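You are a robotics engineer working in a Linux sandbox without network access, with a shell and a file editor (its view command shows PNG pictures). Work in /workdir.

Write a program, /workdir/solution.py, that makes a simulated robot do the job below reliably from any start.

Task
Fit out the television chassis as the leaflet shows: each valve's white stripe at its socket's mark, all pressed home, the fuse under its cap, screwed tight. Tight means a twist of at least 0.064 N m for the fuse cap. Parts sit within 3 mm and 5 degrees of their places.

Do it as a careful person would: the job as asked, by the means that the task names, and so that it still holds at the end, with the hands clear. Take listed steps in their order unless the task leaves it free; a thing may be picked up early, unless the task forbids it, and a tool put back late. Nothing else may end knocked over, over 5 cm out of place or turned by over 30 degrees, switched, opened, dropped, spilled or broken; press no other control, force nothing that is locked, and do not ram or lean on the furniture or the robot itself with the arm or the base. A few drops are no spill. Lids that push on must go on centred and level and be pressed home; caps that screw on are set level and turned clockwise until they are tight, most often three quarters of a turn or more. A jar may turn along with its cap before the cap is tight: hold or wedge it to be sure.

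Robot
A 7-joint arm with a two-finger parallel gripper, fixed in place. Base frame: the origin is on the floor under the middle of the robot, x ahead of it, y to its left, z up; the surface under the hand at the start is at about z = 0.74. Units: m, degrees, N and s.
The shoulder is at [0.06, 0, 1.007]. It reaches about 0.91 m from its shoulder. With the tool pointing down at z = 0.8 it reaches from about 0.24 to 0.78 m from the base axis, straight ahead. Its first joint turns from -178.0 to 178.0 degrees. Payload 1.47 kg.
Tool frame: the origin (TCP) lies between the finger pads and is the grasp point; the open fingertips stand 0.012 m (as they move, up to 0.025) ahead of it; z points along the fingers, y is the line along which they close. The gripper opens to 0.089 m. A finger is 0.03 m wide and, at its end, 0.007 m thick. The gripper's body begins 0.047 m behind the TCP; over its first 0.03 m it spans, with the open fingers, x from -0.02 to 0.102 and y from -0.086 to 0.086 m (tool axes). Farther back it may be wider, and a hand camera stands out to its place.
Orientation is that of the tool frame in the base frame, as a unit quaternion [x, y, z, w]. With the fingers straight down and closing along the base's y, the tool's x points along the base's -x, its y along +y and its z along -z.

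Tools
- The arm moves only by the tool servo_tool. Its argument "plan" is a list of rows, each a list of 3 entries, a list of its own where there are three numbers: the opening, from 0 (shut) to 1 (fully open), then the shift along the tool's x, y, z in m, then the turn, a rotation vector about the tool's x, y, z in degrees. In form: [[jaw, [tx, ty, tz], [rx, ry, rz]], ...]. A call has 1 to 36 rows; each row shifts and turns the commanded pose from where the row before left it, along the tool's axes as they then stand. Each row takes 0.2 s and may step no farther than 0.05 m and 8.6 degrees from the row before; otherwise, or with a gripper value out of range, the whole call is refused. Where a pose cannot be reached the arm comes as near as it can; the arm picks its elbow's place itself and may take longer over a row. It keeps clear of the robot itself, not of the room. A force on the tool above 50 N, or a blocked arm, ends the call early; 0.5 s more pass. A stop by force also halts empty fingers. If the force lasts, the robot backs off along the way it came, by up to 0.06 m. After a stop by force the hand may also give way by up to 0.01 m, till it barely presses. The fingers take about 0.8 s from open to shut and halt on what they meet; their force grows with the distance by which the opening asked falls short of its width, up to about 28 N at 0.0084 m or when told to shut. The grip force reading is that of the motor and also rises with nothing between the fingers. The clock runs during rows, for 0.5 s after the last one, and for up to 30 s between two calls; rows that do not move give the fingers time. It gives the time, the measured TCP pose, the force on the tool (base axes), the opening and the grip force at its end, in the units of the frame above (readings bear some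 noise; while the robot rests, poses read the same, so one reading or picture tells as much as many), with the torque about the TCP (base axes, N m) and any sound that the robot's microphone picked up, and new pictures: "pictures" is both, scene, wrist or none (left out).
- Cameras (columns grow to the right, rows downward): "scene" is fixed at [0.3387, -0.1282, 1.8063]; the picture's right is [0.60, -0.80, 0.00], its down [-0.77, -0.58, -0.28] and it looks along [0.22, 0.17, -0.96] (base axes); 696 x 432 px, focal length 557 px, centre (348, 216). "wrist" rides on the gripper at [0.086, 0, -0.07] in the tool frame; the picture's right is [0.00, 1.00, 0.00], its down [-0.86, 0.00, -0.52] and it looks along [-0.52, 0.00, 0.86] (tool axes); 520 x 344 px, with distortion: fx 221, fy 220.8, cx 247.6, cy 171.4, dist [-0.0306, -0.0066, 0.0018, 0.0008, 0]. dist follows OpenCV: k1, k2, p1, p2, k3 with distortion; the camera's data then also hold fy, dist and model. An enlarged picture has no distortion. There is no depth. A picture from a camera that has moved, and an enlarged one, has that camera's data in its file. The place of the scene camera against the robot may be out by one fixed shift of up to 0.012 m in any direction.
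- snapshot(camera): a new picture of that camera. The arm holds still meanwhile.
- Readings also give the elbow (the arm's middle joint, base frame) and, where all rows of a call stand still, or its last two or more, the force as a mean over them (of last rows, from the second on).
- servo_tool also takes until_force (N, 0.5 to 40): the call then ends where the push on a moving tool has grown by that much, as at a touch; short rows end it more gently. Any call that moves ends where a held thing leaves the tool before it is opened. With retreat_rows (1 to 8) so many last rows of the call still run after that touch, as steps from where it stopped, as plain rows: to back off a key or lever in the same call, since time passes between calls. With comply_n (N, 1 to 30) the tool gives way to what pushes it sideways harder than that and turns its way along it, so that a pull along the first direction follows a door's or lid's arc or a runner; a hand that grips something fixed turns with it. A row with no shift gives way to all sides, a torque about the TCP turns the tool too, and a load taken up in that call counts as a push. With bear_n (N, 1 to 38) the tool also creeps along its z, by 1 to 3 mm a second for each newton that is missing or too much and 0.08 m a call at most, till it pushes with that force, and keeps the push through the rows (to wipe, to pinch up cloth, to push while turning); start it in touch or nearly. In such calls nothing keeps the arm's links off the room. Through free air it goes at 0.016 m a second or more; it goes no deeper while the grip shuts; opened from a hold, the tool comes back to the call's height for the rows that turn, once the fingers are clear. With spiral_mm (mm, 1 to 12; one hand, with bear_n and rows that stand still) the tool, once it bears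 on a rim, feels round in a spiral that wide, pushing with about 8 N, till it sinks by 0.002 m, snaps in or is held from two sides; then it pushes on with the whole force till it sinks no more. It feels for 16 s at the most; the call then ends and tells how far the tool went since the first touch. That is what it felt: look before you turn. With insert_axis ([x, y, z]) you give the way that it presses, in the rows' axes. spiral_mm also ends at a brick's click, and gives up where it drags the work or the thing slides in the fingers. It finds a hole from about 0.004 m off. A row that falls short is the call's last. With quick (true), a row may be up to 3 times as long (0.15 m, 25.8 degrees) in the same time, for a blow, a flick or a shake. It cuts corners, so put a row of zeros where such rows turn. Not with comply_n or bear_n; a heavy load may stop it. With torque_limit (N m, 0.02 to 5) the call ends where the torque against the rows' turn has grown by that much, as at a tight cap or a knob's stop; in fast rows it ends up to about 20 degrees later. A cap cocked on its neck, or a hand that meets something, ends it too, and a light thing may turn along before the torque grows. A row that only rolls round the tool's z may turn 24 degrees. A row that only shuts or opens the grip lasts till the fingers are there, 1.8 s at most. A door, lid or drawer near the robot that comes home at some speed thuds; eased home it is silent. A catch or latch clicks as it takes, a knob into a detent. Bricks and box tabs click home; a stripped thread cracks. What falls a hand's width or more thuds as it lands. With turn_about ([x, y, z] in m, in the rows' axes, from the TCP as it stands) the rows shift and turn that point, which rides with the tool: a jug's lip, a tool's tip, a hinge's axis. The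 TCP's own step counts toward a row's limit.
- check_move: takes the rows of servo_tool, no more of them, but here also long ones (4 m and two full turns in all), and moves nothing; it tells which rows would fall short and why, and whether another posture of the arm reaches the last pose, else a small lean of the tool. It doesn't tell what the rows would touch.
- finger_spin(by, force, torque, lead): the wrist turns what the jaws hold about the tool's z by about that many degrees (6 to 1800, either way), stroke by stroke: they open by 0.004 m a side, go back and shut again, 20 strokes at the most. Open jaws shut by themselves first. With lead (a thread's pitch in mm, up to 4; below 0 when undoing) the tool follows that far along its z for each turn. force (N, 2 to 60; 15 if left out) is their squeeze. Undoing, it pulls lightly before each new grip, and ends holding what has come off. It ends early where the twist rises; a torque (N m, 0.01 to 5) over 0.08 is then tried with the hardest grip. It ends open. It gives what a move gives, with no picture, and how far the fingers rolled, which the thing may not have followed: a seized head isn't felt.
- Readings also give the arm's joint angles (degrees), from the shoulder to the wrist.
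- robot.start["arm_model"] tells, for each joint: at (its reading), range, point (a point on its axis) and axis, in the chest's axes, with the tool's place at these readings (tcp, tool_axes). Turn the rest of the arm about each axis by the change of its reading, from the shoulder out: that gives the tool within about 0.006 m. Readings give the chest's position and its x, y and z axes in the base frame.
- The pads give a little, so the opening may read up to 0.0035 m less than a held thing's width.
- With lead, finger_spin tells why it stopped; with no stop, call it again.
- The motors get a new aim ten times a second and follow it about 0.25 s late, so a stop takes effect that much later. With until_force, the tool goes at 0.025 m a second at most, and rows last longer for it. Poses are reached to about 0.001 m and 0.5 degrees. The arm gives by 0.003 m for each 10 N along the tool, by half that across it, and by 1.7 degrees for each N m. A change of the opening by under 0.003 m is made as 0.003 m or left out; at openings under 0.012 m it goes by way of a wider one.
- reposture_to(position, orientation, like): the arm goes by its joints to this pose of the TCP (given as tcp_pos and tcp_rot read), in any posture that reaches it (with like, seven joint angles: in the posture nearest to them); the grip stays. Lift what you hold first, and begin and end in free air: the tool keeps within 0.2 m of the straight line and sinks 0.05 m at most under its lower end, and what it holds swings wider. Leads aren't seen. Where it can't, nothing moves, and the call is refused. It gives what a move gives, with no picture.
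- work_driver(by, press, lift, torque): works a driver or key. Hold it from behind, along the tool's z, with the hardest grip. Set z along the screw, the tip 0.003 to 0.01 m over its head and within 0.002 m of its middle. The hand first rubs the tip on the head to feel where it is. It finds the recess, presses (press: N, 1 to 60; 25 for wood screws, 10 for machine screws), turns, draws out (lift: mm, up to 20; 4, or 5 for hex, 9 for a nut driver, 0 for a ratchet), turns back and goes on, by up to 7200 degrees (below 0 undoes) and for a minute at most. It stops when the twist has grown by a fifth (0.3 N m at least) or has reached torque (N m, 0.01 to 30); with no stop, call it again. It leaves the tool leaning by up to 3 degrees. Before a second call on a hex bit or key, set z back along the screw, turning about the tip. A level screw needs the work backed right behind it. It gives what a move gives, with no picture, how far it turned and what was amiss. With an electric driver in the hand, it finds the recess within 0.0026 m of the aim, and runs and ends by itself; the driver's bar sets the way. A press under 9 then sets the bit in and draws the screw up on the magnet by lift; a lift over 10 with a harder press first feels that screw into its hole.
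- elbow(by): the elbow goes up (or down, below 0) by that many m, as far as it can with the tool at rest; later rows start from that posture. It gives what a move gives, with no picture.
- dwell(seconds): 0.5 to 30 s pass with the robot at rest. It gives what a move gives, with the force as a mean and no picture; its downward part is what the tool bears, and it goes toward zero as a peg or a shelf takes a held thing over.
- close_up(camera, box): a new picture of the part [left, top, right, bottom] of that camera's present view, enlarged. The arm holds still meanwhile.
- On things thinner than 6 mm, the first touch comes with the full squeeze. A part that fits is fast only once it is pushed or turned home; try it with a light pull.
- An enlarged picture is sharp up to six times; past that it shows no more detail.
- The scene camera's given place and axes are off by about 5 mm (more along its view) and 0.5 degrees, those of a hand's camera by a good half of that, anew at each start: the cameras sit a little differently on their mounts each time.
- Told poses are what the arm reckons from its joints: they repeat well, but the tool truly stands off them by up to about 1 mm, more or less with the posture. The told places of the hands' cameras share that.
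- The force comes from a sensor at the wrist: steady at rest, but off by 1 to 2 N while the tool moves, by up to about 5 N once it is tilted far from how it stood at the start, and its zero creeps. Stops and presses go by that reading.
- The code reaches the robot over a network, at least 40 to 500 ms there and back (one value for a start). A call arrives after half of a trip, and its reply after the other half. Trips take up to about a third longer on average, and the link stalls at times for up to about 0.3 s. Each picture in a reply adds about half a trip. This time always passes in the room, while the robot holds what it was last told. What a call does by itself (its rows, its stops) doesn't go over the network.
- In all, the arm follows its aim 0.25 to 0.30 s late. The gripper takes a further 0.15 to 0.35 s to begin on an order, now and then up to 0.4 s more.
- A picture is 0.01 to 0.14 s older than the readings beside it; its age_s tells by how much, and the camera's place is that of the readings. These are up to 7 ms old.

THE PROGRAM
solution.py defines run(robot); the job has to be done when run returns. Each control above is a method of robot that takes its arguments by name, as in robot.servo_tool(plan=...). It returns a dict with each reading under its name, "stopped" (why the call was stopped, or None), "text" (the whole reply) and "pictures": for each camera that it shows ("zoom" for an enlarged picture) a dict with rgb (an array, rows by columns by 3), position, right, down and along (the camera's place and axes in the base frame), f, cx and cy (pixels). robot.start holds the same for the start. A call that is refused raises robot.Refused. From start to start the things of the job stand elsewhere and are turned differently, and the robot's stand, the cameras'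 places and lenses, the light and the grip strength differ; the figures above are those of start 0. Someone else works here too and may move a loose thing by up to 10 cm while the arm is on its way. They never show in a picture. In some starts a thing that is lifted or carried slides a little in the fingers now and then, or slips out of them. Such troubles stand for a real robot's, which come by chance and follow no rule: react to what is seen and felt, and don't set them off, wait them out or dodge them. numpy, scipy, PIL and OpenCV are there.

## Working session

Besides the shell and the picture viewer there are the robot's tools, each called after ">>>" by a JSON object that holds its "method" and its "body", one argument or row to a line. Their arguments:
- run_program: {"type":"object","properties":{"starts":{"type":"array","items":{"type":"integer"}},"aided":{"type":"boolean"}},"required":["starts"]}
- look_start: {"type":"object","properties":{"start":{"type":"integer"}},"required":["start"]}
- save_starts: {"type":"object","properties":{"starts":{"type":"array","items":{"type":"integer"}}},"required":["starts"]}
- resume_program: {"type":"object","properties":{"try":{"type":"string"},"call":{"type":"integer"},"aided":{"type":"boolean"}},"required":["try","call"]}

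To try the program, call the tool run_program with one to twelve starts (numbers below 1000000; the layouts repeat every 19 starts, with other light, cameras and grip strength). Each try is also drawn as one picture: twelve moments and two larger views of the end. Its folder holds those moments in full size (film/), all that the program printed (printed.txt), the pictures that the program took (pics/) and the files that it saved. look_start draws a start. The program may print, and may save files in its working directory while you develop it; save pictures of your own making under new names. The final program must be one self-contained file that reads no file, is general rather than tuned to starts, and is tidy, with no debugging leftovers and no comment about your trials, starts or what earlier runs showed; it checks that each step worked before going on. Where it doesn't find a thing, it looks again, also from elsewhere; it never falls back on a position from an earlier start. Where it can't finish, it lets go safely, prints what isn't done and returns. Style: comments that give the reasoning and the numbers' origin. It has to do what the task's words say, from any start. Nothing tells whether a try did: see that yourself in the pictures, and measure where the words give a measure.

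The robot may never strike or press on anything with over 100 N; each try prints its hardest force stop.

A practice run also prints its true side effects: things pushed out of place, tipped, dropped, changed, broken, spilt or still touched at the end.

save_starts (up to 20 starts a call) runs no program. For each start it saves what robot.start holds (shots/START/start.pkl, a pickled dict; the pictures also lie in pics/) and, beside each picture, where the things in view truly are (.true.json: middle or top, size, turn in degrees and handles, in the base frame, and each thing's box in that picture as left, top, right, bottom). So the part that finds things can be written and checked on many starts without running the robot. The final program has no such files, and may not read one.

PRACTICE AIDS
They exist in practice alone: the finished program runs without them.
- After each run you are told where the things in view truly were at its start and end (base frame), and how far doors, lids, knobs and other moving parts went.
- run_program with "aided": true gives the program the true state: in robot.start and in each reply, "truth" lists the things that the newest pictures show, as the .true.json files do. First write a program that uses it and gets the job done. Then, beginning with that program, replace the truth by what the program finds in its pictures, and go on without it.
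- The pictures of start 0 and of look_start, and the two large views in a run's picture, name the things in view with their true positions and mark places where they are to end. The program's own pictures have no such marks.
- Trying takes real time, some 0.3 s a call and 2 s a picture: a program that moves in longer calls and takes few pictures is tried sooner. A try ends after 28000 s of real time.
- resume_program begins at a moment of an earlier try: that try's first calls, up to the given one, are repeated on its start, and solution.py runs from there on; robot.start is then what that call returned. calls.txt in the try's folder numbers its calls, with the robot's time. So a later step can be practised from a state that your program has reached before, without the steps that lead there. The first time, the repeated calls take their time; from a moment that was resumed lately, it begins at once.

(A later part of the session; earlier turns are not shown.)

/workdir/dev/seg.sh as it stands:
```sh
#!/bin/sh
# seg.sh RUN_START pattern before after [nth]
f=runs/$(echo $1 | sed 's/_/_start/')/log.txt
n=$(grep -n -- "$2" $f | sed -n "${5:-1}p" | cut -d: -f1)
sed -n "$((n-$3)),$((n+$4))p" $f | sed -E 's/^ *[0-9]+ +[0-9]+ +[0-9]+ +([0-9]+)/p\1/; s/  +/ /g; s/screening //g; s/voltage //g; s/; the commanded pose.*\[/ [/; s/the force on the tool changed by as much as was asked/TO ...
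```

```bash
cd /workdir; dev/seg.sh 024_53 "does not come down" 9 52
```

```text
p213 seat s106 0.8 1.0 0.4 0.9 short valve(564.2,35.8,818.4|t0 a-17 r0.60) T[-0.2 -0.8 -0.4] t0 y-90.0
p216 recognise s108 3 can(562.7,-235.8,783.5|t0 a-21 r0.66) => can(562.4,-235.6,783.5|t0 a-12 r0.67) T[-0.4 -1.4 0.5] t0 y-90.0
p216 plan s109 can(562.4,-235.6,783.5|t0 a-12 r0.67) -> chassis 0 t0 [ 564.7 -166.1 784.5] w38 cost 0.86 pitch 0 tilt 0/0 roll 0 [-25 27 0 107 0 44 61] [-18 19 0 112 0 47
p218 picked s110 w 38.1 corr [0. 0. 0.]
p219 slid s111 False can(564.5,-166.5,910.9|t0 a75 r0.00) T[1.5 0.5 1.1] t0 y-1.0
p220 chassis s112 [-0.2 0.5 0. ] [566.7 -20.6 784. ] 0.16
p220 ! servo_tool None stopped in row 6: TOUCH [-1.0, -0.1, 0.0]
p220 approach off [-0.4 -0.3 16.2] [-0. 0.1 -0.2]
p221 slid s113 False can(565.0,-166.0,854.8|t0 a75 r0.00) T[1. 0. 1.2] t0 y-1.0
p221 TROUBLE s114 the can does not come down freely 
p221 press 11.1:0 9.1:-0 8.1:0 7.0:0 4.7:0 4.0:-0 2.6:0 1.4:-0 0.8:2 lat 0.9 off [-0.2 0. ]
p224 recognise s115 3 can(562.3,-235.7,784.1|t0 a-11 r0.67) => can(563.0,-236.6,783.5|t0 a-15 r0.68) T[-0. -0.4 0.5] t0 y-87.0
p224 plan s116 can(563.0,-236.6,783.5|t0 a-15 r0.68) -> chassis 0 t0 [ 565.1 -165.6 784.5] w38 cost 0.86 pitch 0 tilt 0/0 roll 0 [-25 27 0 107 0 45 49] [-18 19 0 112 0 47
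p226 picked s117 w 38.8 corr [0. 0. 0.]
p227 slid s118 False can(565.2,-165.6,911.4|t0 a15 r0.00) T[ 0.8 -0.4 0.6] t0 y-57.0
p228 chassis s119 [ 0.2 -0. 0. ] [567. -20.7 784. ] 0.07
p229 slid s120 False can(564.6,-165.4,835.0|t0 a15 r0.00) T[ 0.4 -0.6 1. ] t0 y-57.0
p229 ! servo_tool snap None [0.1, -0.5, 16.1]
p229 press 11.0:-0 10.3:0 8.9:0 7.0:0 5.8:0 4.7:0 3.4:0 1.1:0 0.2:0 -0.1:2 -0.2:5 -0.2:8 -0.3:10 -0.3:12 -0.3:15 -1.7:16 -1.7:4 -1.8:2 lat 1.8 off [-1. -0.2]
p232 chassis s122 [0.3 0.1 0. ] [567.3 -20.5 784. ] -0.11
p232 seat s121 0.7 -0.1 0.4 0.0 can(564.7,-166.1,820.9|t0 a7 r0.68) T[-0.7 -0.9 0.1] t0 y-57.0
p235 recognise s123 3 can(332.5,-310.8,757.7|t90 a-60 r0.74) => can(333.9,-310.4,757.7|t90 a-60 r0.69) T[-0.9 -0.6 1.3] t90 y-60.0
p235 plan s124 can(333.9,-310.4,757.7|t90 a-60 r0.69) -> table None t0 [ 362.5 -340.8 739. ] w38 cost 2.75 pitch 60 tilt 30/60 roll 0 [-50 29 0 109 4 70 6] [ -63 60 0 66 
p237 picked s125 w 37.6 corr [0. 0. 0.]
p237 ! reposture_to None the held thing left the tool [-0.8, 0.0, 0.8]
p237 TROUBLE s126 the can has left the fingers 
p237 ! reposture_to None the held thing left the tool [4.1, 3.7, 1.4]
p237 TROUBLE s127 the held thing left the tool; the commanded pose is now the measured one 
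p239 recognise s128 2 can(668.2,-234.7,765.6|t90 a77 r0.77) => can(669.0,-234.2,765.7|t90 a77 r0.83) T[-1. -1.8 1.3] t90 y116.0
p239 plan s129 can(669.0,-234.2,765.7|t90 a77 r0.83) -> table None t90 [ 300.8 -292.6 757.7] w38 cost 4.01 pitch 90 tilt 0/0 roll 0 [-21 47 0 77 0 54 -98] [-48 9 0 141 0 
p241 picked s130 w 37.6 corr [0. 0. 0.]
p242 slid s131 False can(333.7,-311.9,784.9|t90 a-30 r0.00) T[-1.7 0.9 1.1] t89 y74.0
p242 ! servo_tool None stopped in row 1: TOUCH [-1.5, 1.0, 2.5]
p242 approach off [ 0.3 -1. 20.9] [ 0.2 0.2 -0.1]
p243 slid s132 False can(332.8,-310.4,787.4|t90 a-30 r0.00) T[-1.8 0.4 1.6] t90 y65.0
p243 TROUBLE s133 the can does not come down freely 
p243 press 11.2:0 9.9:0 7.8:0 6.6:-0 5.3:-0 3.7:-0 2.3:-0 1.5:-0 -0.1:1 -0.1:3 -0.5:2 lat 0.7 off [ 0.5 -1.2]
p246 recognise s134 3 can(670.0,-235.1,765.3|t90 a76 r0.83) => can(670.7,-237.0,765.6|t90 a76 r0.76) T[-0.7 0. 1.4] t90 y116.0
p246 plan s135 can(670.7,-237.0,765.6|t90 a76 r0.76) -> table None t90 [ 300.8 -292.6 757.7] w38 cost 4.25 pitch 90 tilt 5/0 roll 5 [-20 53 0 66 0 64 83] [-48 10 0 140 0 
p248 picked s136 w 38.4 corr [0. 0. 0.]
p249 slid s137 False can(333.6,-312.0,784.9|t89 a-30 r0.00) T[-0.6 0. 1.1] t90 y65.0
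p249 ! servo_tool None stopped in row 1: TOUCH [-0.5, 0.7, 2.8]
p249 approach off [ 0.6 -0.9 20.7] [-0.1 0.1 -0.1]
p250 slid s138 False can(332.3,-310.6,788.0|t90 a-30 r0.00) T[-0.3 0.6 1. ] t90 y57.0
p250 TROUBLE s139 the can does not come down freely 
p250 press 10.8:-0 9.6:-0 8.1:-0 5.9:-0 4.9:-0 3.2:0 2.1:0 0.5:0 0.2:2 lat 0.6 off [ 0.2 -0.1]
p253 recognise s140 3 can(670.6,-236.8,765.6|t90 a76 r0.76) => can(670.7,-237.1,765.7|t90 a77 r0.81) T[0.3 0.1 2.3] t90 y-13.0
p253 plan s141 can(670.7,-237.1,765.7|t90 a77 r0.81) -> table None t90 [ 300.8 -292.6 757.7] w38 cost 4.64 pitch 75 tilt 16/15 roll 5 [-18 52 0 68 -17 63 -87] [-47 14 0 1
p255 picked s142 w 37.6 corr [0. 0. 0.]
p255 hop off [-47 12 0 131 -5 50 -13] [-44 11 -3 131 -5 51 -13] [ 3.4 -2.8 8.5]
p256 slid s143 False can(336.0,-314.0,785.4|t89 a-30 r0.00) T[-0. -0. 1.6] t89 y83.0
p256 ! servo_tool None stopped in row 1: TOUCH [-1.3, 0.4, 4.0]
p256 approach off [ 3.1 -2.7 20.8] [ 1.1 -0.7 -0.4]
p257 slid s144 False can(336.2,-314.3,788.2|t89 a-30 r0.00) T[-0.2 -0.7 1.8] t89 y85.0
p257 TROUBLE s145 the can does not come down freely 
p257 press 11.0:0 9.3:0 8.1:0 7.0:0 5.1:-0 3.8:-0 3.2:1 2.9:3 3.2:3 4.4:-0 lat 1.8 off [ 0.2 -0.4]
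p260 recognise s146 3 can(670.5,-237.9,769.6|t90 a77 r0.81) => can(668.5,-238.5,765.6|t90 a77 r0.78) T[-0.5 -0.5 2.4] t90 y167.0
p260 plan s147 can(668.5,-238.5,765.6|t90 a77 r0.78) -> table None t90 [ 300.8 -292.6 757.7] w38 cost 4.67 pitch 90 tilt 0/0 roll 0 [-23 49 0 75 0 55 79] [-50 5 0 146 0 2
p262 picked s148 w 37.6 corr [0. 0. 0.]
p262 hop off [-50 3 0 146 0 30 159] [-46 2 -3 146 0 30 159] [ 3.3 -2.4 7.4]
p263 slid s149 False can(336.2,-313.3,784.5|t89 a-30 r0.00) T[-0.2 -0.7 1.5] t89 y125.0
p263 ! servo_tool None stopped in row 1: TOUCH [-0.8, 0.6, 1.5]
```

```bash
cd /workdir; grep -n "SABOT\|TROUBLE" runs/024_start53/log.txt | awk '{print $1,$6,$7,$8,$9,$10,$11,$12,$13}' | cut -c1-90 | uniq -f3 | tail -14; grep " seat " runs/024_start53/log.txt | sed -E 's/^ *[0-9]+ +[0-9]+ +[0-9]+ +//' | cut -c1-130; dev/seg.sh 024_53 "SABOTAGE fuse" 1 1; dev/seg.sh 024_48 "SABOTAGE fat" 1 24; dev/seg.sh 024_49 "SABOTAGE fuse(" 1 18
```

```text
153: TROUBLE s114 the screening can does not come
169: TROUBLE s126 the screening can has left the
171: TROUBLE s127 the held thing left the tool;
179: TROUBLE s133 the screening can does not come
198:1018 s145 the screening can does not come down
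233:1188 s168 the screening can has swung round in
242:1244 s174 the screening can does not come down
297:1593 s216 the screening can has gone  
314:1708 voltage selector(528.2,291.5,791.8|t90 a120 r0.00)    
315:1709 s230 the voltage selector has left the fingers
348:2094 s239 the voltage selector does not find its
368:2251 fuse(510.9,111.4,844.4|t0 a150 r0.00)     
369:2252 s253 the fuse has left the fingers 
385:2366 s266 the fuse has gone   
99  seat s29 1.0 1.3 0.9 0.7 tall valve(633.1,-166.5,829.8|t1 a4 r0.59) T[-0.1 -0.5  0.2] t1 y-90.0
130  seat s48 0.4 0.9 0.8 0.1 tall valve(633.1,-100.1,829.4|t1 a-15 r0.66) T[-0.1 -0.9  0.6] t0 y-90.0
141  seat s56 0.5 2.1 1.1 0.0 fat valve(633.1,-14.4,835.0|t1 a-15 r0.63) T[-0.1 -0.6 -1. ] t1 y-90.0
152  seat s64 0.8 1.6 0.0 0.0 top cap(632.9,-13.9,882.5|t0 a-0 r0.70) T[-0.9 -1.1 -0.5] t0 y112.0
163  seat s72 1.1 1.1 0.7 0.8 short valve(564.3,-166.5,818.5|t1 a13 r0.60) T[-0.3 -0.5  0.5] t0 y-90.0
175  seat s80 1.0 1.0 1.1 0.3 short valve(564.3,-100.3,818.5|t1 a13 r0.59) T[-0.3 -0.7  0.5] t0 y-90.0
194  seat s93 0.7 1.2 0.6 1.4 short valve(564.5,-31.9,818.6|t1 a17 r0.61) T[-0.5 -0.1  0.4] t1 y-89.0
213  seat s106 0.8 1.0 0.4 0.9 short valve(564.2,35.8,818.4|t0 a-17 r0.60) T[-0.2 -0.8 -0.4] t0 y-90.0
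232  seat s121 0.7 -0.1 0.4 0.0 screening can(564.7,-166.1,820.9|t0 a7 r0.68) T[-0.7 -0.9  0.1] t0 y-57.0
317  seat s192 0.2 -0.2 0.6 0.0 screening can(564.5,-100.0,820.8|t1 a5 r0.45) T[-0.5 -1.   0.2] t0 y1.0
335  seat s205 0.3 0.0 0.3 0.0 screening can(565.1,-32.0,821.0|t0 a-11 r0.45) T[-1.1  0.   0. ] t0 y-92.0
373  seat s225 0.2 -0.2 0.4 0.0 screening can(564.9,36.3,820.8|t0 a1 r0.46) T[-0.9 -0.3  0.2] t0 y-19.0
394 TROUBLE s239 the voltage selector does not find its seat 
405  seat s246 0.4 5.8 0.0 0.0 voltage selector(500.4,36.9,805.8|t0 a0 r0.75) T[-0.4 -0.9 -0.8] t2 y90.0
408  seat s248 0.3 0.5 0.0 0.0 voltage selector(500.0,36.8,800.5|t0 a0 r0.75) T[ 0.  -0.8 -0.5] t0 y90.0
p413 picked s252 w 6.0 corr [0. 0. 0.]
p413 SABOTAGE fuse(510.9,111.4,844.4|t0 a150 r0.00)
p413 TROUBLE s253 the fuse has left the fingers 
p319 ! servo_tool thud None [-0.6, 0.3, 1.2]
p319 SABOTAGE fuse(536.5,220.8,998.9|t17 a-154 r0.00)
p319 TROUBLE s171 the fuse has left the fingers 
p324 collect s172
p327 recognise s173 3 fuse(625.8,-260.6,763.4|t0 a0 r0.00) => None 
p330 recognise s174 3 fuse(687.8,-260.6,763.4|t0 a0 r0.00) => None 
p333 recognise s175 3 fuse(536.3,219.7,799.6|t180 a-177 r0.56) => fuse(536.3,219.9,800.4|t0 a12 r0.69) T[-0.3 0.1 -0.4] t0 y17.0
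p333 collected; missing []
p336 recognise s176 3 fuse(536.3,219.9,800.4|t0 a12 r0.69) => fuse(536.3,219.9,800.4|t0 a2 r0.67) T[-0.3 0.1 -0.4] t0 y17.0
p336 plan s177 fuse(536.3,219.9,800.4|t0 a2 r0.67) -> chassis 0 t0 [512.1 209.5 785.4] w6 cost 2.97 pitch 23 tilt 23/23 roll 0 [23 38 0 83 2 80 5] [23 32 0 91 3 77 7] 2.3
p338 picked s178 w 6.3 corr [0. 0. 0.]
p339 slid s179 False fuse(512.2,209.7,844.5|t0 a-0 r0.00) T[-0.2 0.3 -0.5] t0 y14.0
p340 chassis s180 [0. 0.3 0. ] [566.8 77.7 784.4] -0.05
p341 slid s181 False fuse(511.4,209.7,827.3|t0 a-0 r0.00) T[-0.4 0.3 -1.3] t0 y14.0
p341 press 22.7:-0 20.8:0 19.9:0 18.0:0 16.8:0 15.1:-0 14.1:0 12.0:0 10.9:0 9.4:0 8.2:0 7.2:0 5.0:-0 4.0:0 3.7:1 3.7:6 3.8:1 lat 1.0 off [0.1 0.6]
p344 chassis s183 [-0.1 -0.2 0. ] [566.7 77.5 784.4] -0.18
p344 seat s182 0.1 -1.8 0.0 0.0 fuse(512.3,209.6,799.6|t0 a-0 r0.67) T[-0.3 0.4 0.4] t0 y16.0
p347 recognise s184 3 fuse cap(467.1,-218.2,758.4|t0 a34 r0.58) => fuse cap(467.1,-218.3,758.4|t0 a34 r0.56) T[-0.1 0.3 0.6] t0 y54.0
p347 plan s185 fuse cap(467.1,-218.3,758.4|t0 a34 r0.56) -> chassis 0 t0 [512.1 209.6 799.7] w22 cost 1.49 pitch 0 tilt 0/0 roll 0 [-28 16 0 130 0 33 -2] [ 24 15 0 120 0 
p349 picked s186 w 22.1 corr [0. 0. 0.]sed: invalid option -- '1'
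Usage: sed [OPTION]... {script-only-if-no-other-script} [input-file]...

  -n, --quiet, --silent
                 suppress automatic printing of pattern space
      --debug
                 annotate program execution
  -e script, --expression=script
                 add the script to the commands to be executed
  -f script-file, --file=script-file
                 add the contents of script-file to the commands to be executed
  --follow-symlinks
                 follow symlinks when processing in place
  -i[SUFFIX], --in-place[=SUFFIX]
                 edit files in place (makes backup if SUFFIX supplied)
  -l N, --line-length=N
                 specify the desired line-wrap length for the 'l' command
  --posix
                 disable all GNU extensions.
  -E, -r, --regexp-extended
                 use extended regular expressions in the script
                 (for portability use POSIX -E).
  -s, --separate
                 consider files as separate rather than as a single,
                 continuous long stream.
      --sandbox
                 operate in sandbox mode (disable e/r/w commands).
  -u, --unbuffered
                 load minimal amounts of data from the input files and flush
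                 the output buffers more often
  -z, --null-data
                 separate lines by NUL characters
      --help     display this help and exit
      --version  output version information and exit

If no -e, --expression, -f, or --file option is given, then the first
non-option argument is taken as the sed script to interpret.  All
remaining arguments are names of input files; if no input files are
specified, then the standard input is read.

GNU sed home page: <https://www.gnu.org/software/sed/>.
General help using GNU software: <https://www.gnu.org/gethelp/>.
```

```bash
cd /workdir; ls; wc -l src/*.py; cat build.sh; cat src/80_job.py
```

```text
build.sh
dev
pics
runs
shots
solution.py
src
src_v1
start0
   194 src/10_head.py
   328 src/20_model.py
   320 src/30_vision.py
   381 src/40_bench.py
   195 src/50_space.py
   396 src/60_plan.py
   166 src/70_arm.py
   164 src/75_scout.py
   355 src/80_job.py
  2499 total
#!/bin/sh
# dev/sol.py = the plain program; solution.py = with the development trace unless "final" is given
cd /workdir; cat src/*.py > dev/sol.py
if [ "$1" = final ]; then cp dev/sol.py solution.py; else cat dev/sol.py dev/trace.py > solution.py; fi


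# ---------------------------------------------------------------------------------------------
# The job
# ---------------------------------------------------------------------------------------------

ORDER = TALL, FAT, TOP_CAP, SHORT, CAN, SELECTOR, FUSE, FUSE_CAP, KNOB  # as on the leaflet
# Where to try if a part lands on its seat's rim: along the pads, and across them, where they
# have centred it. Chamfers catch it from 1.1 mm off or more.
RIM_SEARCH = sorted(grid(range(-3, 4), range(-2, 3)) * 1.4 * MM, key=lambda at: norm(at * [2, 3]))[:23]


class Job:
    def __init__(self, robot):
        self.bench = Bench()
        self.arm = Arm(robot, self.bench.optics)
        self.planner = Planner(self.bench, self.arm.kinematics)
        self.scout = Scout(self.arm, self.bench, self.planner)
        self.taken_from = None  # tool pose and posture in which the part in the hand was gripped
        self.last_place = {}  # for each kind, where one was last handled or missed

    def loose(self, kind):
        return [part for part in self.bench.parts if part.kind is kind and part.seat is None]

    def undone(self):
        done = [(part.kind, part.seat) for part in self.bench.parts]
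        return [(kind, seat) for kind in ORDER for seat in range(kind.count)
                if (kind, seat) not in done]

    def open_round(self, part, width, tool):
        """Open the fingers as wide as the room round a grip allows."""
        room = self.planner.room(part)
        plays = (play for play in (18 * MM, 12 * MM)
                 if room.clear(hand_for(width, play), tool[None], Room.SNUG)[0])
        self.arm.grip(min(width + next(plays, PLAY), FULL_OPENING))

    def pick(self, move):
        """Take a part. A last picture from just above shows whether it is still there."""
        arm, bench, part, name = self.arm, self.bench, move.part, move.part.kind.name
        self.scout.withdraw()
        self.open_round(part, move.width, part.T @ move.grip)
        self.scout.hover(part.T @ move.grip, move.pick_joints)
        views, others = [arm.picture(part.middle, part.kind.size + 0.012)], bench.solids(part)
        seen = fit(part_at(part.kind, part.T), views, others, FINE, UPRIGHT[:2])
        edges = edge_support(seen, views, others)
        if len(edges) > 20 and (edges.mean() < 0.4 or norm(seen.middle - part.middle) > 6 * MM):
            raise Trouble(f"the {name} is not where it was")
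        short = arm.approach(part.T @ move.grip)
        if short > 2.5 * MM:
            raise Trouble(f"the fingers met something on the way to the {name}")
        if short:  # the fingertips have grazed the ground
            arm.slide(shift(0.5 * MM * Z) @ arm.tool)
        tool = arm.tool
        arm.grip(0)
        if not arm.holds(move.width):
            if arm.width < 2 * MM:
                bench.doubted.append(part.middle)
            self.open_round(part, move.width, tool)
            raise Trouble(f"the fingers did not close on the {name}")
        bench.parts.remove(part)
        views = [arm.picture(part.middle, part.kind.size + 0.012)]
        seems = self.fit_between_pads(part_at(part.kind, arm.tool @ inverse(move.grip)), views, others)
        arm.load = Load(part, move.width, inverse(move.grip), inverse(arm.tool) @ seems.T)
        self.taken_from = tool, move.pick_joints
        if part.kind is FUSE_CAP and bench.seat_under(part) is not None:  # it went on badly
            arm.spin(-1440)
            arm.grip(0)
        arm.slide(shift(0.015 * way_in(tool)) @ arm.aim, 0.005)

    def fit_between_pads(self, part, views, others):
        x, y, z = self.arm.tool[:3, :3].T
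        free = [np.r_[x, 0 * x], np.r_[z, 0 * z], np.r_[0 * y, y]]
        return fit(part_at(part.kind, part.T), views, others, FINE, free)

    def has_slid(self):
        """Look at the part in the hand, and note its new pose if it has slid between the pads.

        One picture tells little depth, so only two lines are tried: the way its weight pulls
        now, and the way it did when it was lifted. Up to 3 mm, a slide looks like the degree or
        two by which every part pivots; that much is left to the feeling for the seat.
        """
        arm, load, others = self.arm, self.arm.load, self.bench.solids()
        kind, axes, lifted = load.part.kind, arm.tool[:3, :3], self.taken_from[0]
        before = part_at(kind, arm.tool @ load.seems)
        view = arm.picture(before.middle, kind.size + 0.012)
        shown = visible_edges(before, view, others)
        if len(shown) < 20:
            return False
        ups = np.array([way_in(arm.tool), axes @ (way_in(lifted) @ lifted[:3, :3])])
        slides = np.concatenate([-length * MM * ups for length in np.arange(-2.5, 9.1, 0.5)])
        tried = [part_at(kind, shift(slide) @ before.T) for slide in slides]
        supports = [match_edges(part, view, shown, 0.5 * MM)[3].mean() for part in tried]
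        far = norm(slides) > 3.2 * MM
        best = np.argmax(supports - 0.08 * far)
        refitted = self.fit_between_pads(tried[best], [view], others)
        if edge_support(refitted, [view], others).mean() < 0.36:
            raise Trouble(f"the {kind.name} has swung round in the fingers")
        if far[best]:
            slide = shift(slides[best] @ axes)
            arm.load = load._replace(T=slide @ load.T, seems=slide @ load.seems)
        return far[best]

    def locate_chassis(self, views):
        """Follow the chassis if it has been shifted."""
        bench = self.bench
        others = Solids.join([bench.solids(bench.chassis),
                              solids_of([self.arm.held] if self.arm.load else [])])
        seen = max((fit(Body(CHASSIS, bench.chassis.T), views, others, spreads, FLAT)
                    for spreads in (FINE, COARSE + FINE)),
                   key=lambda body: edge_support(body, views, others).mean())
        edges = edge_support(seen, views, others)
        if len(edges) > 60 and edges.mean() > 0.35:
            bench.move_chassis(seen.T)

    def bring(self, move):
        """Carry the part in the hand to just above its target; returns the tool's pose there."""
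        arm, bench, kind = self.arm, self.bench, move.part.kind
        target, rise = move.target, move.aim.slack + 3 * MM
        self.scout.hover(shift(move.aim.slack * Z) @ target @ move.grip, move.place_joints)
        self.has_slid()
        if move.aim.seat is not None:
            on_chassis = inverse(bench.chassis.T) @ target
            self.locate_chassis([arm.picture(target[:3, 3], 0.08)])
            target, rise = bench.chassis.T @ on_chassis, kind.mouth + 3 * MM
        for _ in range(3):
            goal = target @ inverse(arm.load.T)
            short = arm.approach(shift(rise * Z) @ goal)
            if short:
                arm.slide(shift(3 * MM * Z) @ arm.aim)
            if not self.has_slid():
                if short < 5 * MM:
                    return goal
                break
        raise Trouble(f"the {kind.name} does not come down freely")

    def insert(self, kind, goal):
        """Press the part in the hand into its seat, feeling round if it lands on the rim. There
        the pads give by up to 2 mm under a gentle push. A part that is held aslant would swing
        under a firm one, so it is only set in."""
        arm = self.arm
        push = (FIRM if angle(goal[:3, 2], -Z) < STEEP + 1 else GENTLE) if kind.snaps else 3
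        rim = kind.mouth - (3.3 if kind.snaps else 2.2) * MM
        across = unit(goal[:3, 1] * [1, 1, 0])
        for offset in RIM_SEARCH @ np.array([cross(across, Z), across]):
            arm.slide(shift(offset + (kind.mouth + 1.5 * MM) * Z) @ goal)
            try:
                if arm.press(shift(offset) @ goal, push, rim) < rim:
                    return
            except Trouble:
                if arm.snapped:  # the jolt of the snap has stopped the arm
                    return
                raise
            arm.slide(shift(2 * MM * Z) @ arm.aim)
        raise Trouble(f"the {kind.name} does not find its seat")

    def release(self, T):
        """Let go of the part in the hand, which is then taken to be at the pose T."""
        (part, width, *_), self.arm.load = self.arm.load, None
        part.T = T
        self.open_round(part, width, self.arm.tool)
        self.bench.parts.append(part)
        self.last_place[part.kind] = part.middle

    def push_down(self, part, seat):
        """Press a part that has not snapped in home with the shut fingertips."""
        arm, kind = self.arm, part.kind
        tips = pose(turn(Z, np.arange(0, 360, 15)) @ turn(X, 180), (kind.top + fingertip(0)) * Z)
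        tips = self.bench.seat_pose(kind, seat) @ tips
        joints, costs = self.planner.rate(tips, np.zeros(len(tips)), self.planner.room(part),
                                          hand_for(0), np.inf)
        if costs.min() == np.inf:
            raise Trouble(f"no way to press on the {kind.name}")
        goal = tips[costs.argmin()]
        above = shift((part.T[2, 3] - self.bench.seat_pose(kind, seat)[2, 3] + 5 * MM) * Z) @ goal
        arm.grip(0)
        self.scout.hover(above, joints[costs.argmin()])
        if arm.approach(above):
            arm.slide(shift(3 * MM * Z) @ arm.aim)
        arm.press(goal, FIRM if kind.snaps else 3)

    def seat_error(self, part, seat):
        """Look at a part in its seat. Returns how far it is off sideways and upward, its tilt,
        and the angle between a valve's stripe and the mark."""
        bench, kind = self.bench, part.kind
        front = azimuth(-bench.chassis.T[:3, 0])
        views = self.scout.look(part.middle, [toward(front + side, 48) for side in (0, 65, -65)],
                                kind.size + 0.03, part=part)
        self.locate_chassis(views)
        others, home = bench.solids(part), bench.seat_pose(kind, seat)
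        free = UPRIGHT if kind.small else None  # small parts show no tilt of a few degrees
        seen = max((fit(part_at(kind, shift(rise * kind.mouth * Z) @ home), views, others,
                        COARSE[4:], free) for rise in (0, 0.4, 0.8)),
                   key=lambda one: edge_support(one, views, others).mean())
        if edge_support(seen, views, others).mean() < 0.3:
            raise Trouble(f"the {kind.name} is not in its seat")
        part.T, off, turned = seen.T, seen.middle - part_at(kind, home).middle, 0
        if kind in VALVES:
            stripe = find_stripe(part, views, others)
            turned = stripe[0] + azimuth(part.T[:3, 0]) - azimuth(home[:3, 0]) if stripe else 180
        return norm(off[:2]), off[2], angle(seen.axis, Z), abs(wrap(turned))

    def confirm(self, part, seat):
        """Count a part as seated if it is within the 3 mm and 5 degrees asked. A push fit must
        also have been heard to snap in, or else have been pushed firmly twice."""
        kind = part.kind
        for pushes in range(3):
            aside, high, tilt, turned = self.seat_error(part, seat)
            if aside > 3 * MM or max(tilt, turned) > 4:
                break
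            if high < 3 * MM if self.arm.snapped else high < 2 * MM and (pushes == 2 or not kind.snaps):
                part.seat, part.T = seat, self.bench.seat_pose(kind, seat)
                return
            if pushes == 2 or kind is FUSE_CAP:
                break
            self.push_down(part, seat)
        raise Trouble(f"the {kind.name} is not right in its seat")

    def carry_out(self, move):
        arm, part, seat = self.arm, move.part, move.aim.seat
        self.planner.spent += [part.T @ move.grip, move.target @ move.grip]
        self.pick(move)
        goal = self.bring(move)
        T = goal @ arm.load.T
        if seat is None:
            arm.press(goal, LIGHT)
            return self.release(T)
        self.insert(part.kind, goal)
        tight = part.kind is not FUSE_CAP or any(arm.spin(360) for _ in range(8))
        self.release(T)
        if not tight:
            raise Trouble("the fuse cap does not tighten")
        self.confirm(part, seat)

    def recover(self):
        """After a trouble: put back what is still in the hand."""
        arm = self.arm
        arm.read(arm.robot.dwell(seconds=1))
        arm.aim = arm.tool
        if arm.load and arm.width < 2 * MM:
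            self.last_place[arm.load.part.kind], arm.load = arm.held.middle, None
        if arm.load:  # perhaps held by a thinner piece of it now
            arm.load = arm.load._replace(width=round(arm.width + 2 * MM, 3))
            tool, joints = self.taken_from
            try:
                self.scout.hover(tool, joints)
                early = arm.approach(shift(0.012 * Z) @ tool)
                arm.press(tool, 5 if early else LIGHT)  # 5 N bring a part that has swung level
            except Trouble:
                pass  # it has gone, or the way is barred; either way it is let go here
            self.release(arm.held.T)

    def examine(self, part):
        """The part as a fresh look shows it, a standing valve with its stripe at its -x."""
        self.last_place[part.kind] = part.middle
        found = self.scout.inspect(part)
        if found is None:
            self.scout.search_round(part.middle)
            raise Trouble(f"the {part.kind.name} has gone")
        found.keyed = False
        if found.kind in VALVES and found.axis[2] > 0.999:
            stripe = self.scout.read_stripe(found)
            found.keyed = stripe is not None
            found.T = found.T @ pose(turn(Z, stripe or 0), 0 * Z)
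        return found

    def next_move(self, kind, seat):
        """The next move toward filling a seat: of a part of that kind if any can be gripped,
        else of a neighbour that is in the way, else None. What stands in a seat comes first,
        then what stands or lies near."""
        bench, planner = self.bench, self.planner
        parts = sorted(self.loose(kind), key=lambda part: (
            bench.seat_under(part) is None, planner.reach(part.middle) - part.axis[2]))
        for k, part in enumerate(parts):
            parts[k] = part = self.examine(part)
            move = planner.next_move(part, seat)
            if move.cost < np.inf:
                return move
        for part in parts:
            near = sorted((other for other in bench.parts if other.seat is None),
                          key=lambda other: norm(other.middle - part.middle))
            for other in near[1:4]:
                if (planner.next_move(part, seat, [other]).cost < np.inf
                        and planner.next_move(other).cost < np.inf):
                    move = planner.next_move(self.examine(other))
                    if move.cost < np.inf:
                        return move
        return None

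    def shove(self, kind):
        """Push a part of that kind a little way, so that it may then be gripped."""
        arm = self.arm
        for part in self.loose(kind):
            plan = self.planner.shove(part)
            if plan:
                start, joints, stroke = plan
                self.planner.spent.append(start)
                self.scout.withdraw()
                arm.grip(0)
                self.scout.hover(start, joints)
                if arm.approach(start):
                    arm.slide(shift(MM * Z) @ arm.tool)
                self.bench.doubted.append(part.middle)
                arm.slide(shift(stroke) @ arm.aim, until_force=5)
                part.T = shift(SHOVE * unit(stroke)) @ part.T
                return arm.slide(shift(-5 * MM * unit(stroke)) @ arm.aim)
        self.bench.doubted += [part.middle for part in self.loose(kind)]

    def fill(self, kind, seat):
        """Fill one seat; False if that does not succeed."""
        for _ in range(16):
            try:
                if not self.loose(kind):
                    self.scout.search(kind, self.last_place.get(kind))
                if not self.loose(kind):
                    return False
                move = self.next_move(kind, seat)
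                if move:
                    self.carry_out(move)
                else:
                    self.shove(kind)
            except (Trouble, self.arm.robot.Refused):
                self.recover()
            if (kind, seat) not in self.undone():
                self.planner.spent = []
                return True
        return False

    def clear_behind(self):
        """What lies between chassis and leaflet is hard to reach once the back row of valves
        stands, so it is moved out beforehand."""
        for part in list(self.bench.parts):
            x, y, _ = apply(inverse(self.bench.chassis.T), part.middle)[0] / MM
            if x > 95 and -200 < y < 100 and part.axis[2] < 0.9:  # the row and half a hand
                try:
                    move = self.planner.next_move(self.examine(part))
                    if move.cost < np.inf:
                        self.carry_out(move)
                except (Trouble, self.arm.robot.Refused):
                    self.recover()

    def run(self):
        try:
            self.scout.survey()
            self.clear_behind()
            while self.undone() and self.fill(*self.undone()[0]):
                pass
            self.scout.look(self.bench.chassis.middle, [toward(180, 30)], 0.16, (0.4, 0.45))
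        except Trouble as trouble:
            print(trouble)
        for kind in dict.fromkeys(kind for kind, _ in self.undone()):
            print(f"not done: {kind.name}")


def run(robot):
    Job(robot).run()
```

```bash
cd /workdir; cat src/75_scout.py src/70_arm.py
```

```text
# ---------------------------------------------------------------------------------------------
# Getting about the bench and looking at things
# ---------------------------------------------------------------------------------------------

def toward(heading_, tilt):
    """The direction that leans from the vertical by tilt toward that heading."""
    return turn(Z, heading_) @ turn(Y, tilt) @ Z


class Scout:
    def __init__(self, arm, bench, planner):
        self.arm, self.bench, self.planner = arm, bench, planner
        self.views = []  # of the part that was last inspected

    def withdraw(self, room=None):
        """Rise straight up till the hand, and what it holds, are well clear."""
        arm = self.arm
        clear, _ = self.planner.way_out(arm.aim, arm.joints, room or self.planner.room(), arm.hand)
        if norm(clear[:3, 3] - arm.aim[:3, 3]) > 6 * MM:
            arm.slide(clear)

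    def travel(self, target, joints):
        arm, room = self.arm, self.planner.room()
        self.withdraw(room)
        for rises in range(3):
            route = self.planner.route(arm.joints, joints, room, arm.hand)
            if route:
                break
            if rises == 2:
                raise Trouble("no free way for the arm")
            arm.slide(shift(0.04 * Z) @ arm.aim)
            arm.aim = arm.tool
        for posture in route[:-1]:
            arm.hop(posture)
        arm.hop(joints, target)
        arm.rest()  # the arm lags, and a picture is older than the pose told with it

    def hover(self, tool, joints):
        """Go to where the way in to a tool pose begins."""
        self.travel(*self.planner.way_out(tool, joints, self.planner.room(), self.arm.hand))

    def look(self, place, wishes, radius, distances=(0.2, 0.24, 0.29), part=None, facing=None):
        """Views of a place from about these directions, as far as the arm can get there."""
        arm, views = self.arm, []
        self.withdraw()
        for wish in wishes:
            found = self.planner.viewpoint(place, wish, radius, distances, arm.camera, arm.joints,
                                           part, facing)
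            if not found:
                continue
            try:
                self.travel(*found)
            except Trouble:
                continue  # the other views have to do
            if arm.opening < FULL_OPENING:  # open fingers hide least
                arm.grip(FULL_OPENING)
            views.append(arm.picture(place, radius))
        return views

    def find_chassis(self):
        """Find the chassis from high up, and return views of it from all round."""
        bench = self.bench
        for x, y in ((0.55, 0), (0.55, 0.3), (0.55, -0.3), (0.4, 0), (0.4, 0.4), (0.4, -0.4)):
            bench.chassis = None
            for view in self.look(np.array([x, y, 0.78]), [Z], 0.3, (0.44, 0.48), facing=0):
                T = bench.spot_chassis(view, (0.766, 0.786, 0.806))  # the table is at about 0.74
                bench.chassis = T if T is None else Body(CHASSIS, T)
            if not bench.chassis:
                continue
            views = []
            for facing, tilt in ((0, -16), (0, 24), (90, 10), (150, -6), (0, -30), (-90, 10), (-150, -6)):
                views += self.look(bench.chassis.middle + [0.02, -0.02, 0.01],
                                   [toward(facing, -tilt)], 0.085, (0.25, 0.29), facing=facing)
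            if bench.calibrate(views) > 0.45:
                return views
        raise Trouble("the chassis is not in sight")

    def sweep(self, wish):
        """Overlapping views of the whole bench."""
        middle, views = self.bench.chassis.middle * [1, 1, 0] + self.bench.table.middle * Z, []
        for row, x in enumerate((-0.16, 0.02, 0.18)):
            for y in np.linspace(-0.5, 0.46, 7)[::1 - row % 2 * 2]:
                place = middle + [x, y, 0]
                views += self.look(place, [wish], 0.16, (0.36, 0.4), facing=azimuth(place) / 2)
        return views

    def survey(self):
        """Build the model of the bench."""
        bench = self.bench
        close, views = self.find_chassis(), []
        for wish in (Z, toward(90, 20), toward(-90, 20)):
            views += self.sweep(wish)
            if not bench.mat:  # more views of the chassis tell the camera's mount better
                spots = apply(bench.chassis.T, grid((-0.06, 0.06), (-0.12, 0, 0.06), [0]))
                bench.calibrate(close + [view for view in views if view.shows(spots).sum() > 1])
            if bench.find_fixtures(views):
                bench.find_bare_ground(views)
                return self.collect(views)
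        raise Trouble("mat, rack, block or leaflet are not in sight")

    def collect(self, views, centre=None, radius=None):
        """Add the missing parts that these views show, each after a close look."""
        bench = self.bench
        known = list(bench.parts)
        leads = bench.find_parts(views, centre, radius)
        gone = [part for part in sorted(set(bench.parts) - set(known), key=lambda part: part.middle[1])
                if not self.inspect(part) and part.rating > 0.5]
        for part in gone if centre is None else ():  # clearly seen before, so it has been moved
            if bench.missing(part.kind):
                self.search_round(part.middle)
        holes = [part_at(FUSE, shift(hole)) for hole in apply(bench.block.T, FUSE_HOLES * MM)]
        holes.sort(key=lambda fuse: -bench.refine(part_at(FUSE, fuse.T), views).rating)
        for lead in itertools.islice(filter(bench.might_be_new, holes + leads), 12):
            self.inspect(lead)

    def inspect(self, part):
        """Look closely at the place of a part. Returns the part as found there, or None.
        The ends of a part tell which way round it is, so a lying one is seen from both."""
        for _ in range(2):
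            if abs(part.axis[2]) > 0.9:
                first, tilts = azimuth(-part.middle), ((0, 42), (120, 36), (240, 36))
            else:
                first, tilts = azimuth(part.axis), ((0, 42), (90, 0), (180, 42))
            self.views = self.look(part.middle, [toward(first + side, tilt) for side, tilt in tilts],
                                   part.kind.size + 0.022, part=part)
            if len(self.views) < 2:
                return part if part in self.bench.parts else None
            before, part = part, self.bench.recognise(part, self.views)
            if part is None:
                return None
            if norm(part.middle - before.middle) < 0.015 and abs(part.axis @ before.axis) > 0.8:
                break
        return part

    def search_round(self, place):
        """Look for missing parts within 16 cm of a place; others move things by up to 10 cm."""
        place, views = place * [1, 1, 0] + self.bench.table.middle * Z, []
        for step in [0 * X, *0.08 * heading(np.arange(45, 360, 90))]:
            views += self.look(place + step, [Z], 0.13, (0.3, 0.34, 0.38))
        self.collect(views, place, 0.16)

    def search(self, kind, place):
        """Look for a missing part round the place where it last was, then everywhere."""
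        if place is not None:
            self.search_round(place)
        for wish in (Z, toward(90, 25), toward(-90, 25)):
            if self.bench.missing(kind):
                self.collect(self.sweep(wish))

    def read_stripe(self, valve_):
        """How far the stripe of a standing valve, just inspected, lies off its -x; None if it
        cannot be seen. Seen within 25 degrees of head-on, it is measured to a degree."""
        others, views = self.bench.solids(valve_), list(self.views)
        spare = list(azimuth(-valve_.middle) + np.array([180, 60, -60, 150, -150, 90, -90]))
        while True:
            stripe = find_stripe(valve_, views, others)
            if not spare or stripe and stripe[1] < 25:
                return stripe and stripe[0]
            side = spare.pop(0)
            if stripe:
                side, spare = azimuth(-valve_.T[:3, 0]) + stripe[0], []
            views += self.look(valve_.T[:3, 3] + 0.015 * Z, [toward(side, 45)], 0.04, part=valve_)


# ---------------------------------------------------------------------------------------------
# The arm: moving, pressing and taking pictures
# ---------------------------------------------------------------------------------------------

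# How far the arm yields (m/N) outward, sideways and upward. Most of it is in the joints, so a
# push straight down would also shove the chassis, which slides at about 6 N.
GIVE = np.array([[0.6, 0, 0.32], [0, 0.8, 0], [0.32, 0, 0.65]]) * MM
# Pushes (N): to feel the ground, to enter a seat (a valve passes its mouth at 7), and the most
# that a push fit may need.
LIGHT, GENTLE, FIRM = 1.5, 9, 32


# A part in the hand, its width between the pads, its pose in the tool's frame, and the same as
# one picture makes it seem, which may be 3 mm off.
Load = collections.namedtuple("Load", "part width T seems")


class Arm:
    """The robot's calls in terms of poses. tool is the measured pose; aim is the commanded one,
    from which rows count; snapped tells whether a push fit was last heard to go in or out."""

    def __init__(self, robot, optics):
        self.robot, self.optics = robot, optics
        self.opening, self.load, self.snapped = FULL_OPENING, None, False
        self.read(robot.start)
        self.aim = self.tool
        self.kinematics = Kinematics(robot.start, self.tool)
        wrist = robot.start["pictures"]["wrist"]
        axes = np.transpose([wrist["right"], wrist["down"], wrist["along"]])
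        self.camera = inverse(self.tool) @ pose(axes, wrist["position"])
        self.f, self.centre = wrist["f"], np.array([wrist["cx"], wrist["cy"]])
        self.size = np.array(np.shape(wrist["rgb"])[1::-1])

    @property
    def hand(self):
        if self.load:
            return hand_for(self.load.width).holding(self.load.part.shape, self.load.T)
        return hand_for(self.opening)

    @property
    def held(self):
        """The part in the hand, where it now should be."""
        return part_at(self.load.part.kind, self.tool @ self.load.T)

    def read(self, reply):
        self.tool = pose(Rotation.from_quat(reply["tcp_rot"]).as_matrix(), reply["tcp_pos"])
        self.joints, self.width = np.array(reply["joint angles"]), reply["grip_width"]
        self.force = np.array(reply.get("mean force", reply["wrist_force"]))
        heard = reply.get("heard") or ""
        if "snap" in heard or "pop" in heard:
            self.snapped = heard.rfind("snap") > heard.rfind("pop")

    def holds(self, width):
        """The pads give by up to 3.5 mm; any other width means that something else is held."""
        return -4 * MM < self.width - width < 2.5 * MM

    def check(self, reply, may_touch=False):
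        """Take in a reply; True if the call ran to its end."""
        self.read(reply)
        if reply["stopped"]:
            self.aim = self.tool
        if self.load and self.width < self.load.width - 4 * MM:
            raise Trouble(f"the {self.load.part.kind.name} has left the fingers")
        if reply["stopped"] and not (may_touch and "force" in reply["stopped"]):
            raise Trouble(reply["stopped"])
        return not reply["stopped"]

    def slide(self, target, stride=0.015, **touch):
        """Go straight to a pose, and rest for two rows so that the force is read as a mean.
        Returns False if a touch ended it early."""
        change, jaw = inverse(self.aim) @ target, float(self.opening / FULL_OPENING)
        spin = rotation_vector(change[:3, :3])
        count = int(max(norm(change[:3, 3]) / stride, np.degrees(norm(spin)) / 6)) + 1
        rows = [[jaw, (rotation(-k * spin / count) @ change[:3, 3] / count).tolist(),
                 np.degrees(spin / count).tolist()] for k in range(count)]
        rows += [[jaw, [0, 0, 0], [0, 0, 0]]] * 2
        self.aim = target
        return all(self.check(self.robot.servo_tool(plan=rows[first:first + 36], **touch), touch)
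                   for first in range(0, len(rows), 36))

    def approach(self, target):
        """Go close to things, slowly. Returns how far short of the target something was
        touched, or 0."""
        free = self.slide(target, until_force=5)
        short = norm(self.tool[:3, 3] - target[:3, 3])
        if free and short > 4 * MM:
            self.aim = self.tool
            raise Trouble("the arm falls short")
        return 0 if free else short

    def grip(self, opening):
        self.opening = opening
        row = [float(opening / FULL_OPENING), [0, 0, 0], [0, 0, 0]]
        self.read(self.robot.servo_tool(plan=[row]))

    def rest(self, seconds=0.6):
        self.check(self.robot.dwell(seconds=seconds))

    def hop(self, joints, target=None, splits=3):
        """Go straight in the joints to a posture; target is its exact pose, if that matters.
        A way that is refused is gone in halves, and a short piece of it in rows."""
        target = self.kinematics.forward(joints[None])[0][0] if target is None else target
        try:
            reply = self.robot.reposture_to(
                position=target[:3, 3].tolist(), like=joints.tolist(),
                orientation=Rotation.from_matrix(target[:3, :3]).as_quat().tolist())
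        except self.robot.Refused:
            if splits and np.abs(joints - self.joints).max() > 15:
                self.hop((self.joints + joints) / 2, None, splits - 1)
                self.hop(joints, target, splits - 1)
            else:
                self.slide(target)
        else:
            self.aim = target
            self.check(reply)

    def spin(self, degrees):
        """Turn the cap in the hand along its thread, whose pitch is 2 mm. Returns whether it
        came tight. Tight is 0.064 N m; half as much again allows for the wrist's noise."""
        reply = self.robot.finger_spin(by=degrees, force=25, lead=2 * int(np.sign(degrees)),
                                       torque=0.1 if degrees > 0 else 0.5)
        self.read(reply)
        self.aim = self.tool
        return "twist" in (reply["stopped"] or "")

    def press(self, goal, push, rim=np.inf):
        """Lower the tool toward goal till it bears push or a snap is heard, then take the load
        off again. Returns the height above goal that it came down to.

        Each step adds 3 N and lets most of the sideways force go, so the part centres itself on
        chamfers. Higher up than rim it pushes gently.
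        """
        def step(move):
            upright = rotation(0.7 * rotation_vector(goal[:3, :3] @ self.tool[:3, :3].T))
            self.slide(pose(upright @ self.aim[:3, :3], self.aim[:3, 3] + move))
            return self.force - zero

        outward = turn(Z, azimuth(goal[:3, 3] - self.kinematics.shoulder))
        give, zero, load = outward @ GIVE @ outward.T, self.force, np.zeros(3)
        self.snapped = False
        for _ in range(50):
            height = self.tool[2, 3] - goal[2, 3]
            if (load[2] > (push if height < rim else min(push, GENTLE)) or self.snapped
                    or height < -6 * MM):
                break
            if load[2] > 1:
                load = step(give @ (load * [0.8, 0.8, 0] - min(3, push) * Z))
            else:
                load = step(give @ (load * [0.7, 0.7, 0]) - 1.4 * MM * Z)
        for _ in range(4):
            if load[2] > 2.5:
                self.aim = pose(goal[:3, :3], self.aim[:3, 3])
                load = step(give @ (0.8 * load))
        return height

    def picture(self, place, radius):
        """An enlarged picture of what lies within a radius of a place."""
        local = apply(inverse(self.tool @ self.camera), place)[0]
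        centre = self.centre + self.f * local[:2] / max(local[2], 0.02)
        half = max(self.f * radius / max(local[2], 0.02), self.size[1] / 12) * np.array([1.5, 1])
        low = np.clip(centre - half, 0, self.size - 24)
        box = np.r_[low, np.clip(centre + half, low + 24, self.size)].astype(int)
        picture = self.robot.close_up(camera="wrist", box=box.tolist())["pictures"]["zoom"]
        return View(picture, self.optics, hand_for(round(self.width, 3)).fingers.placed(self.tool))
```

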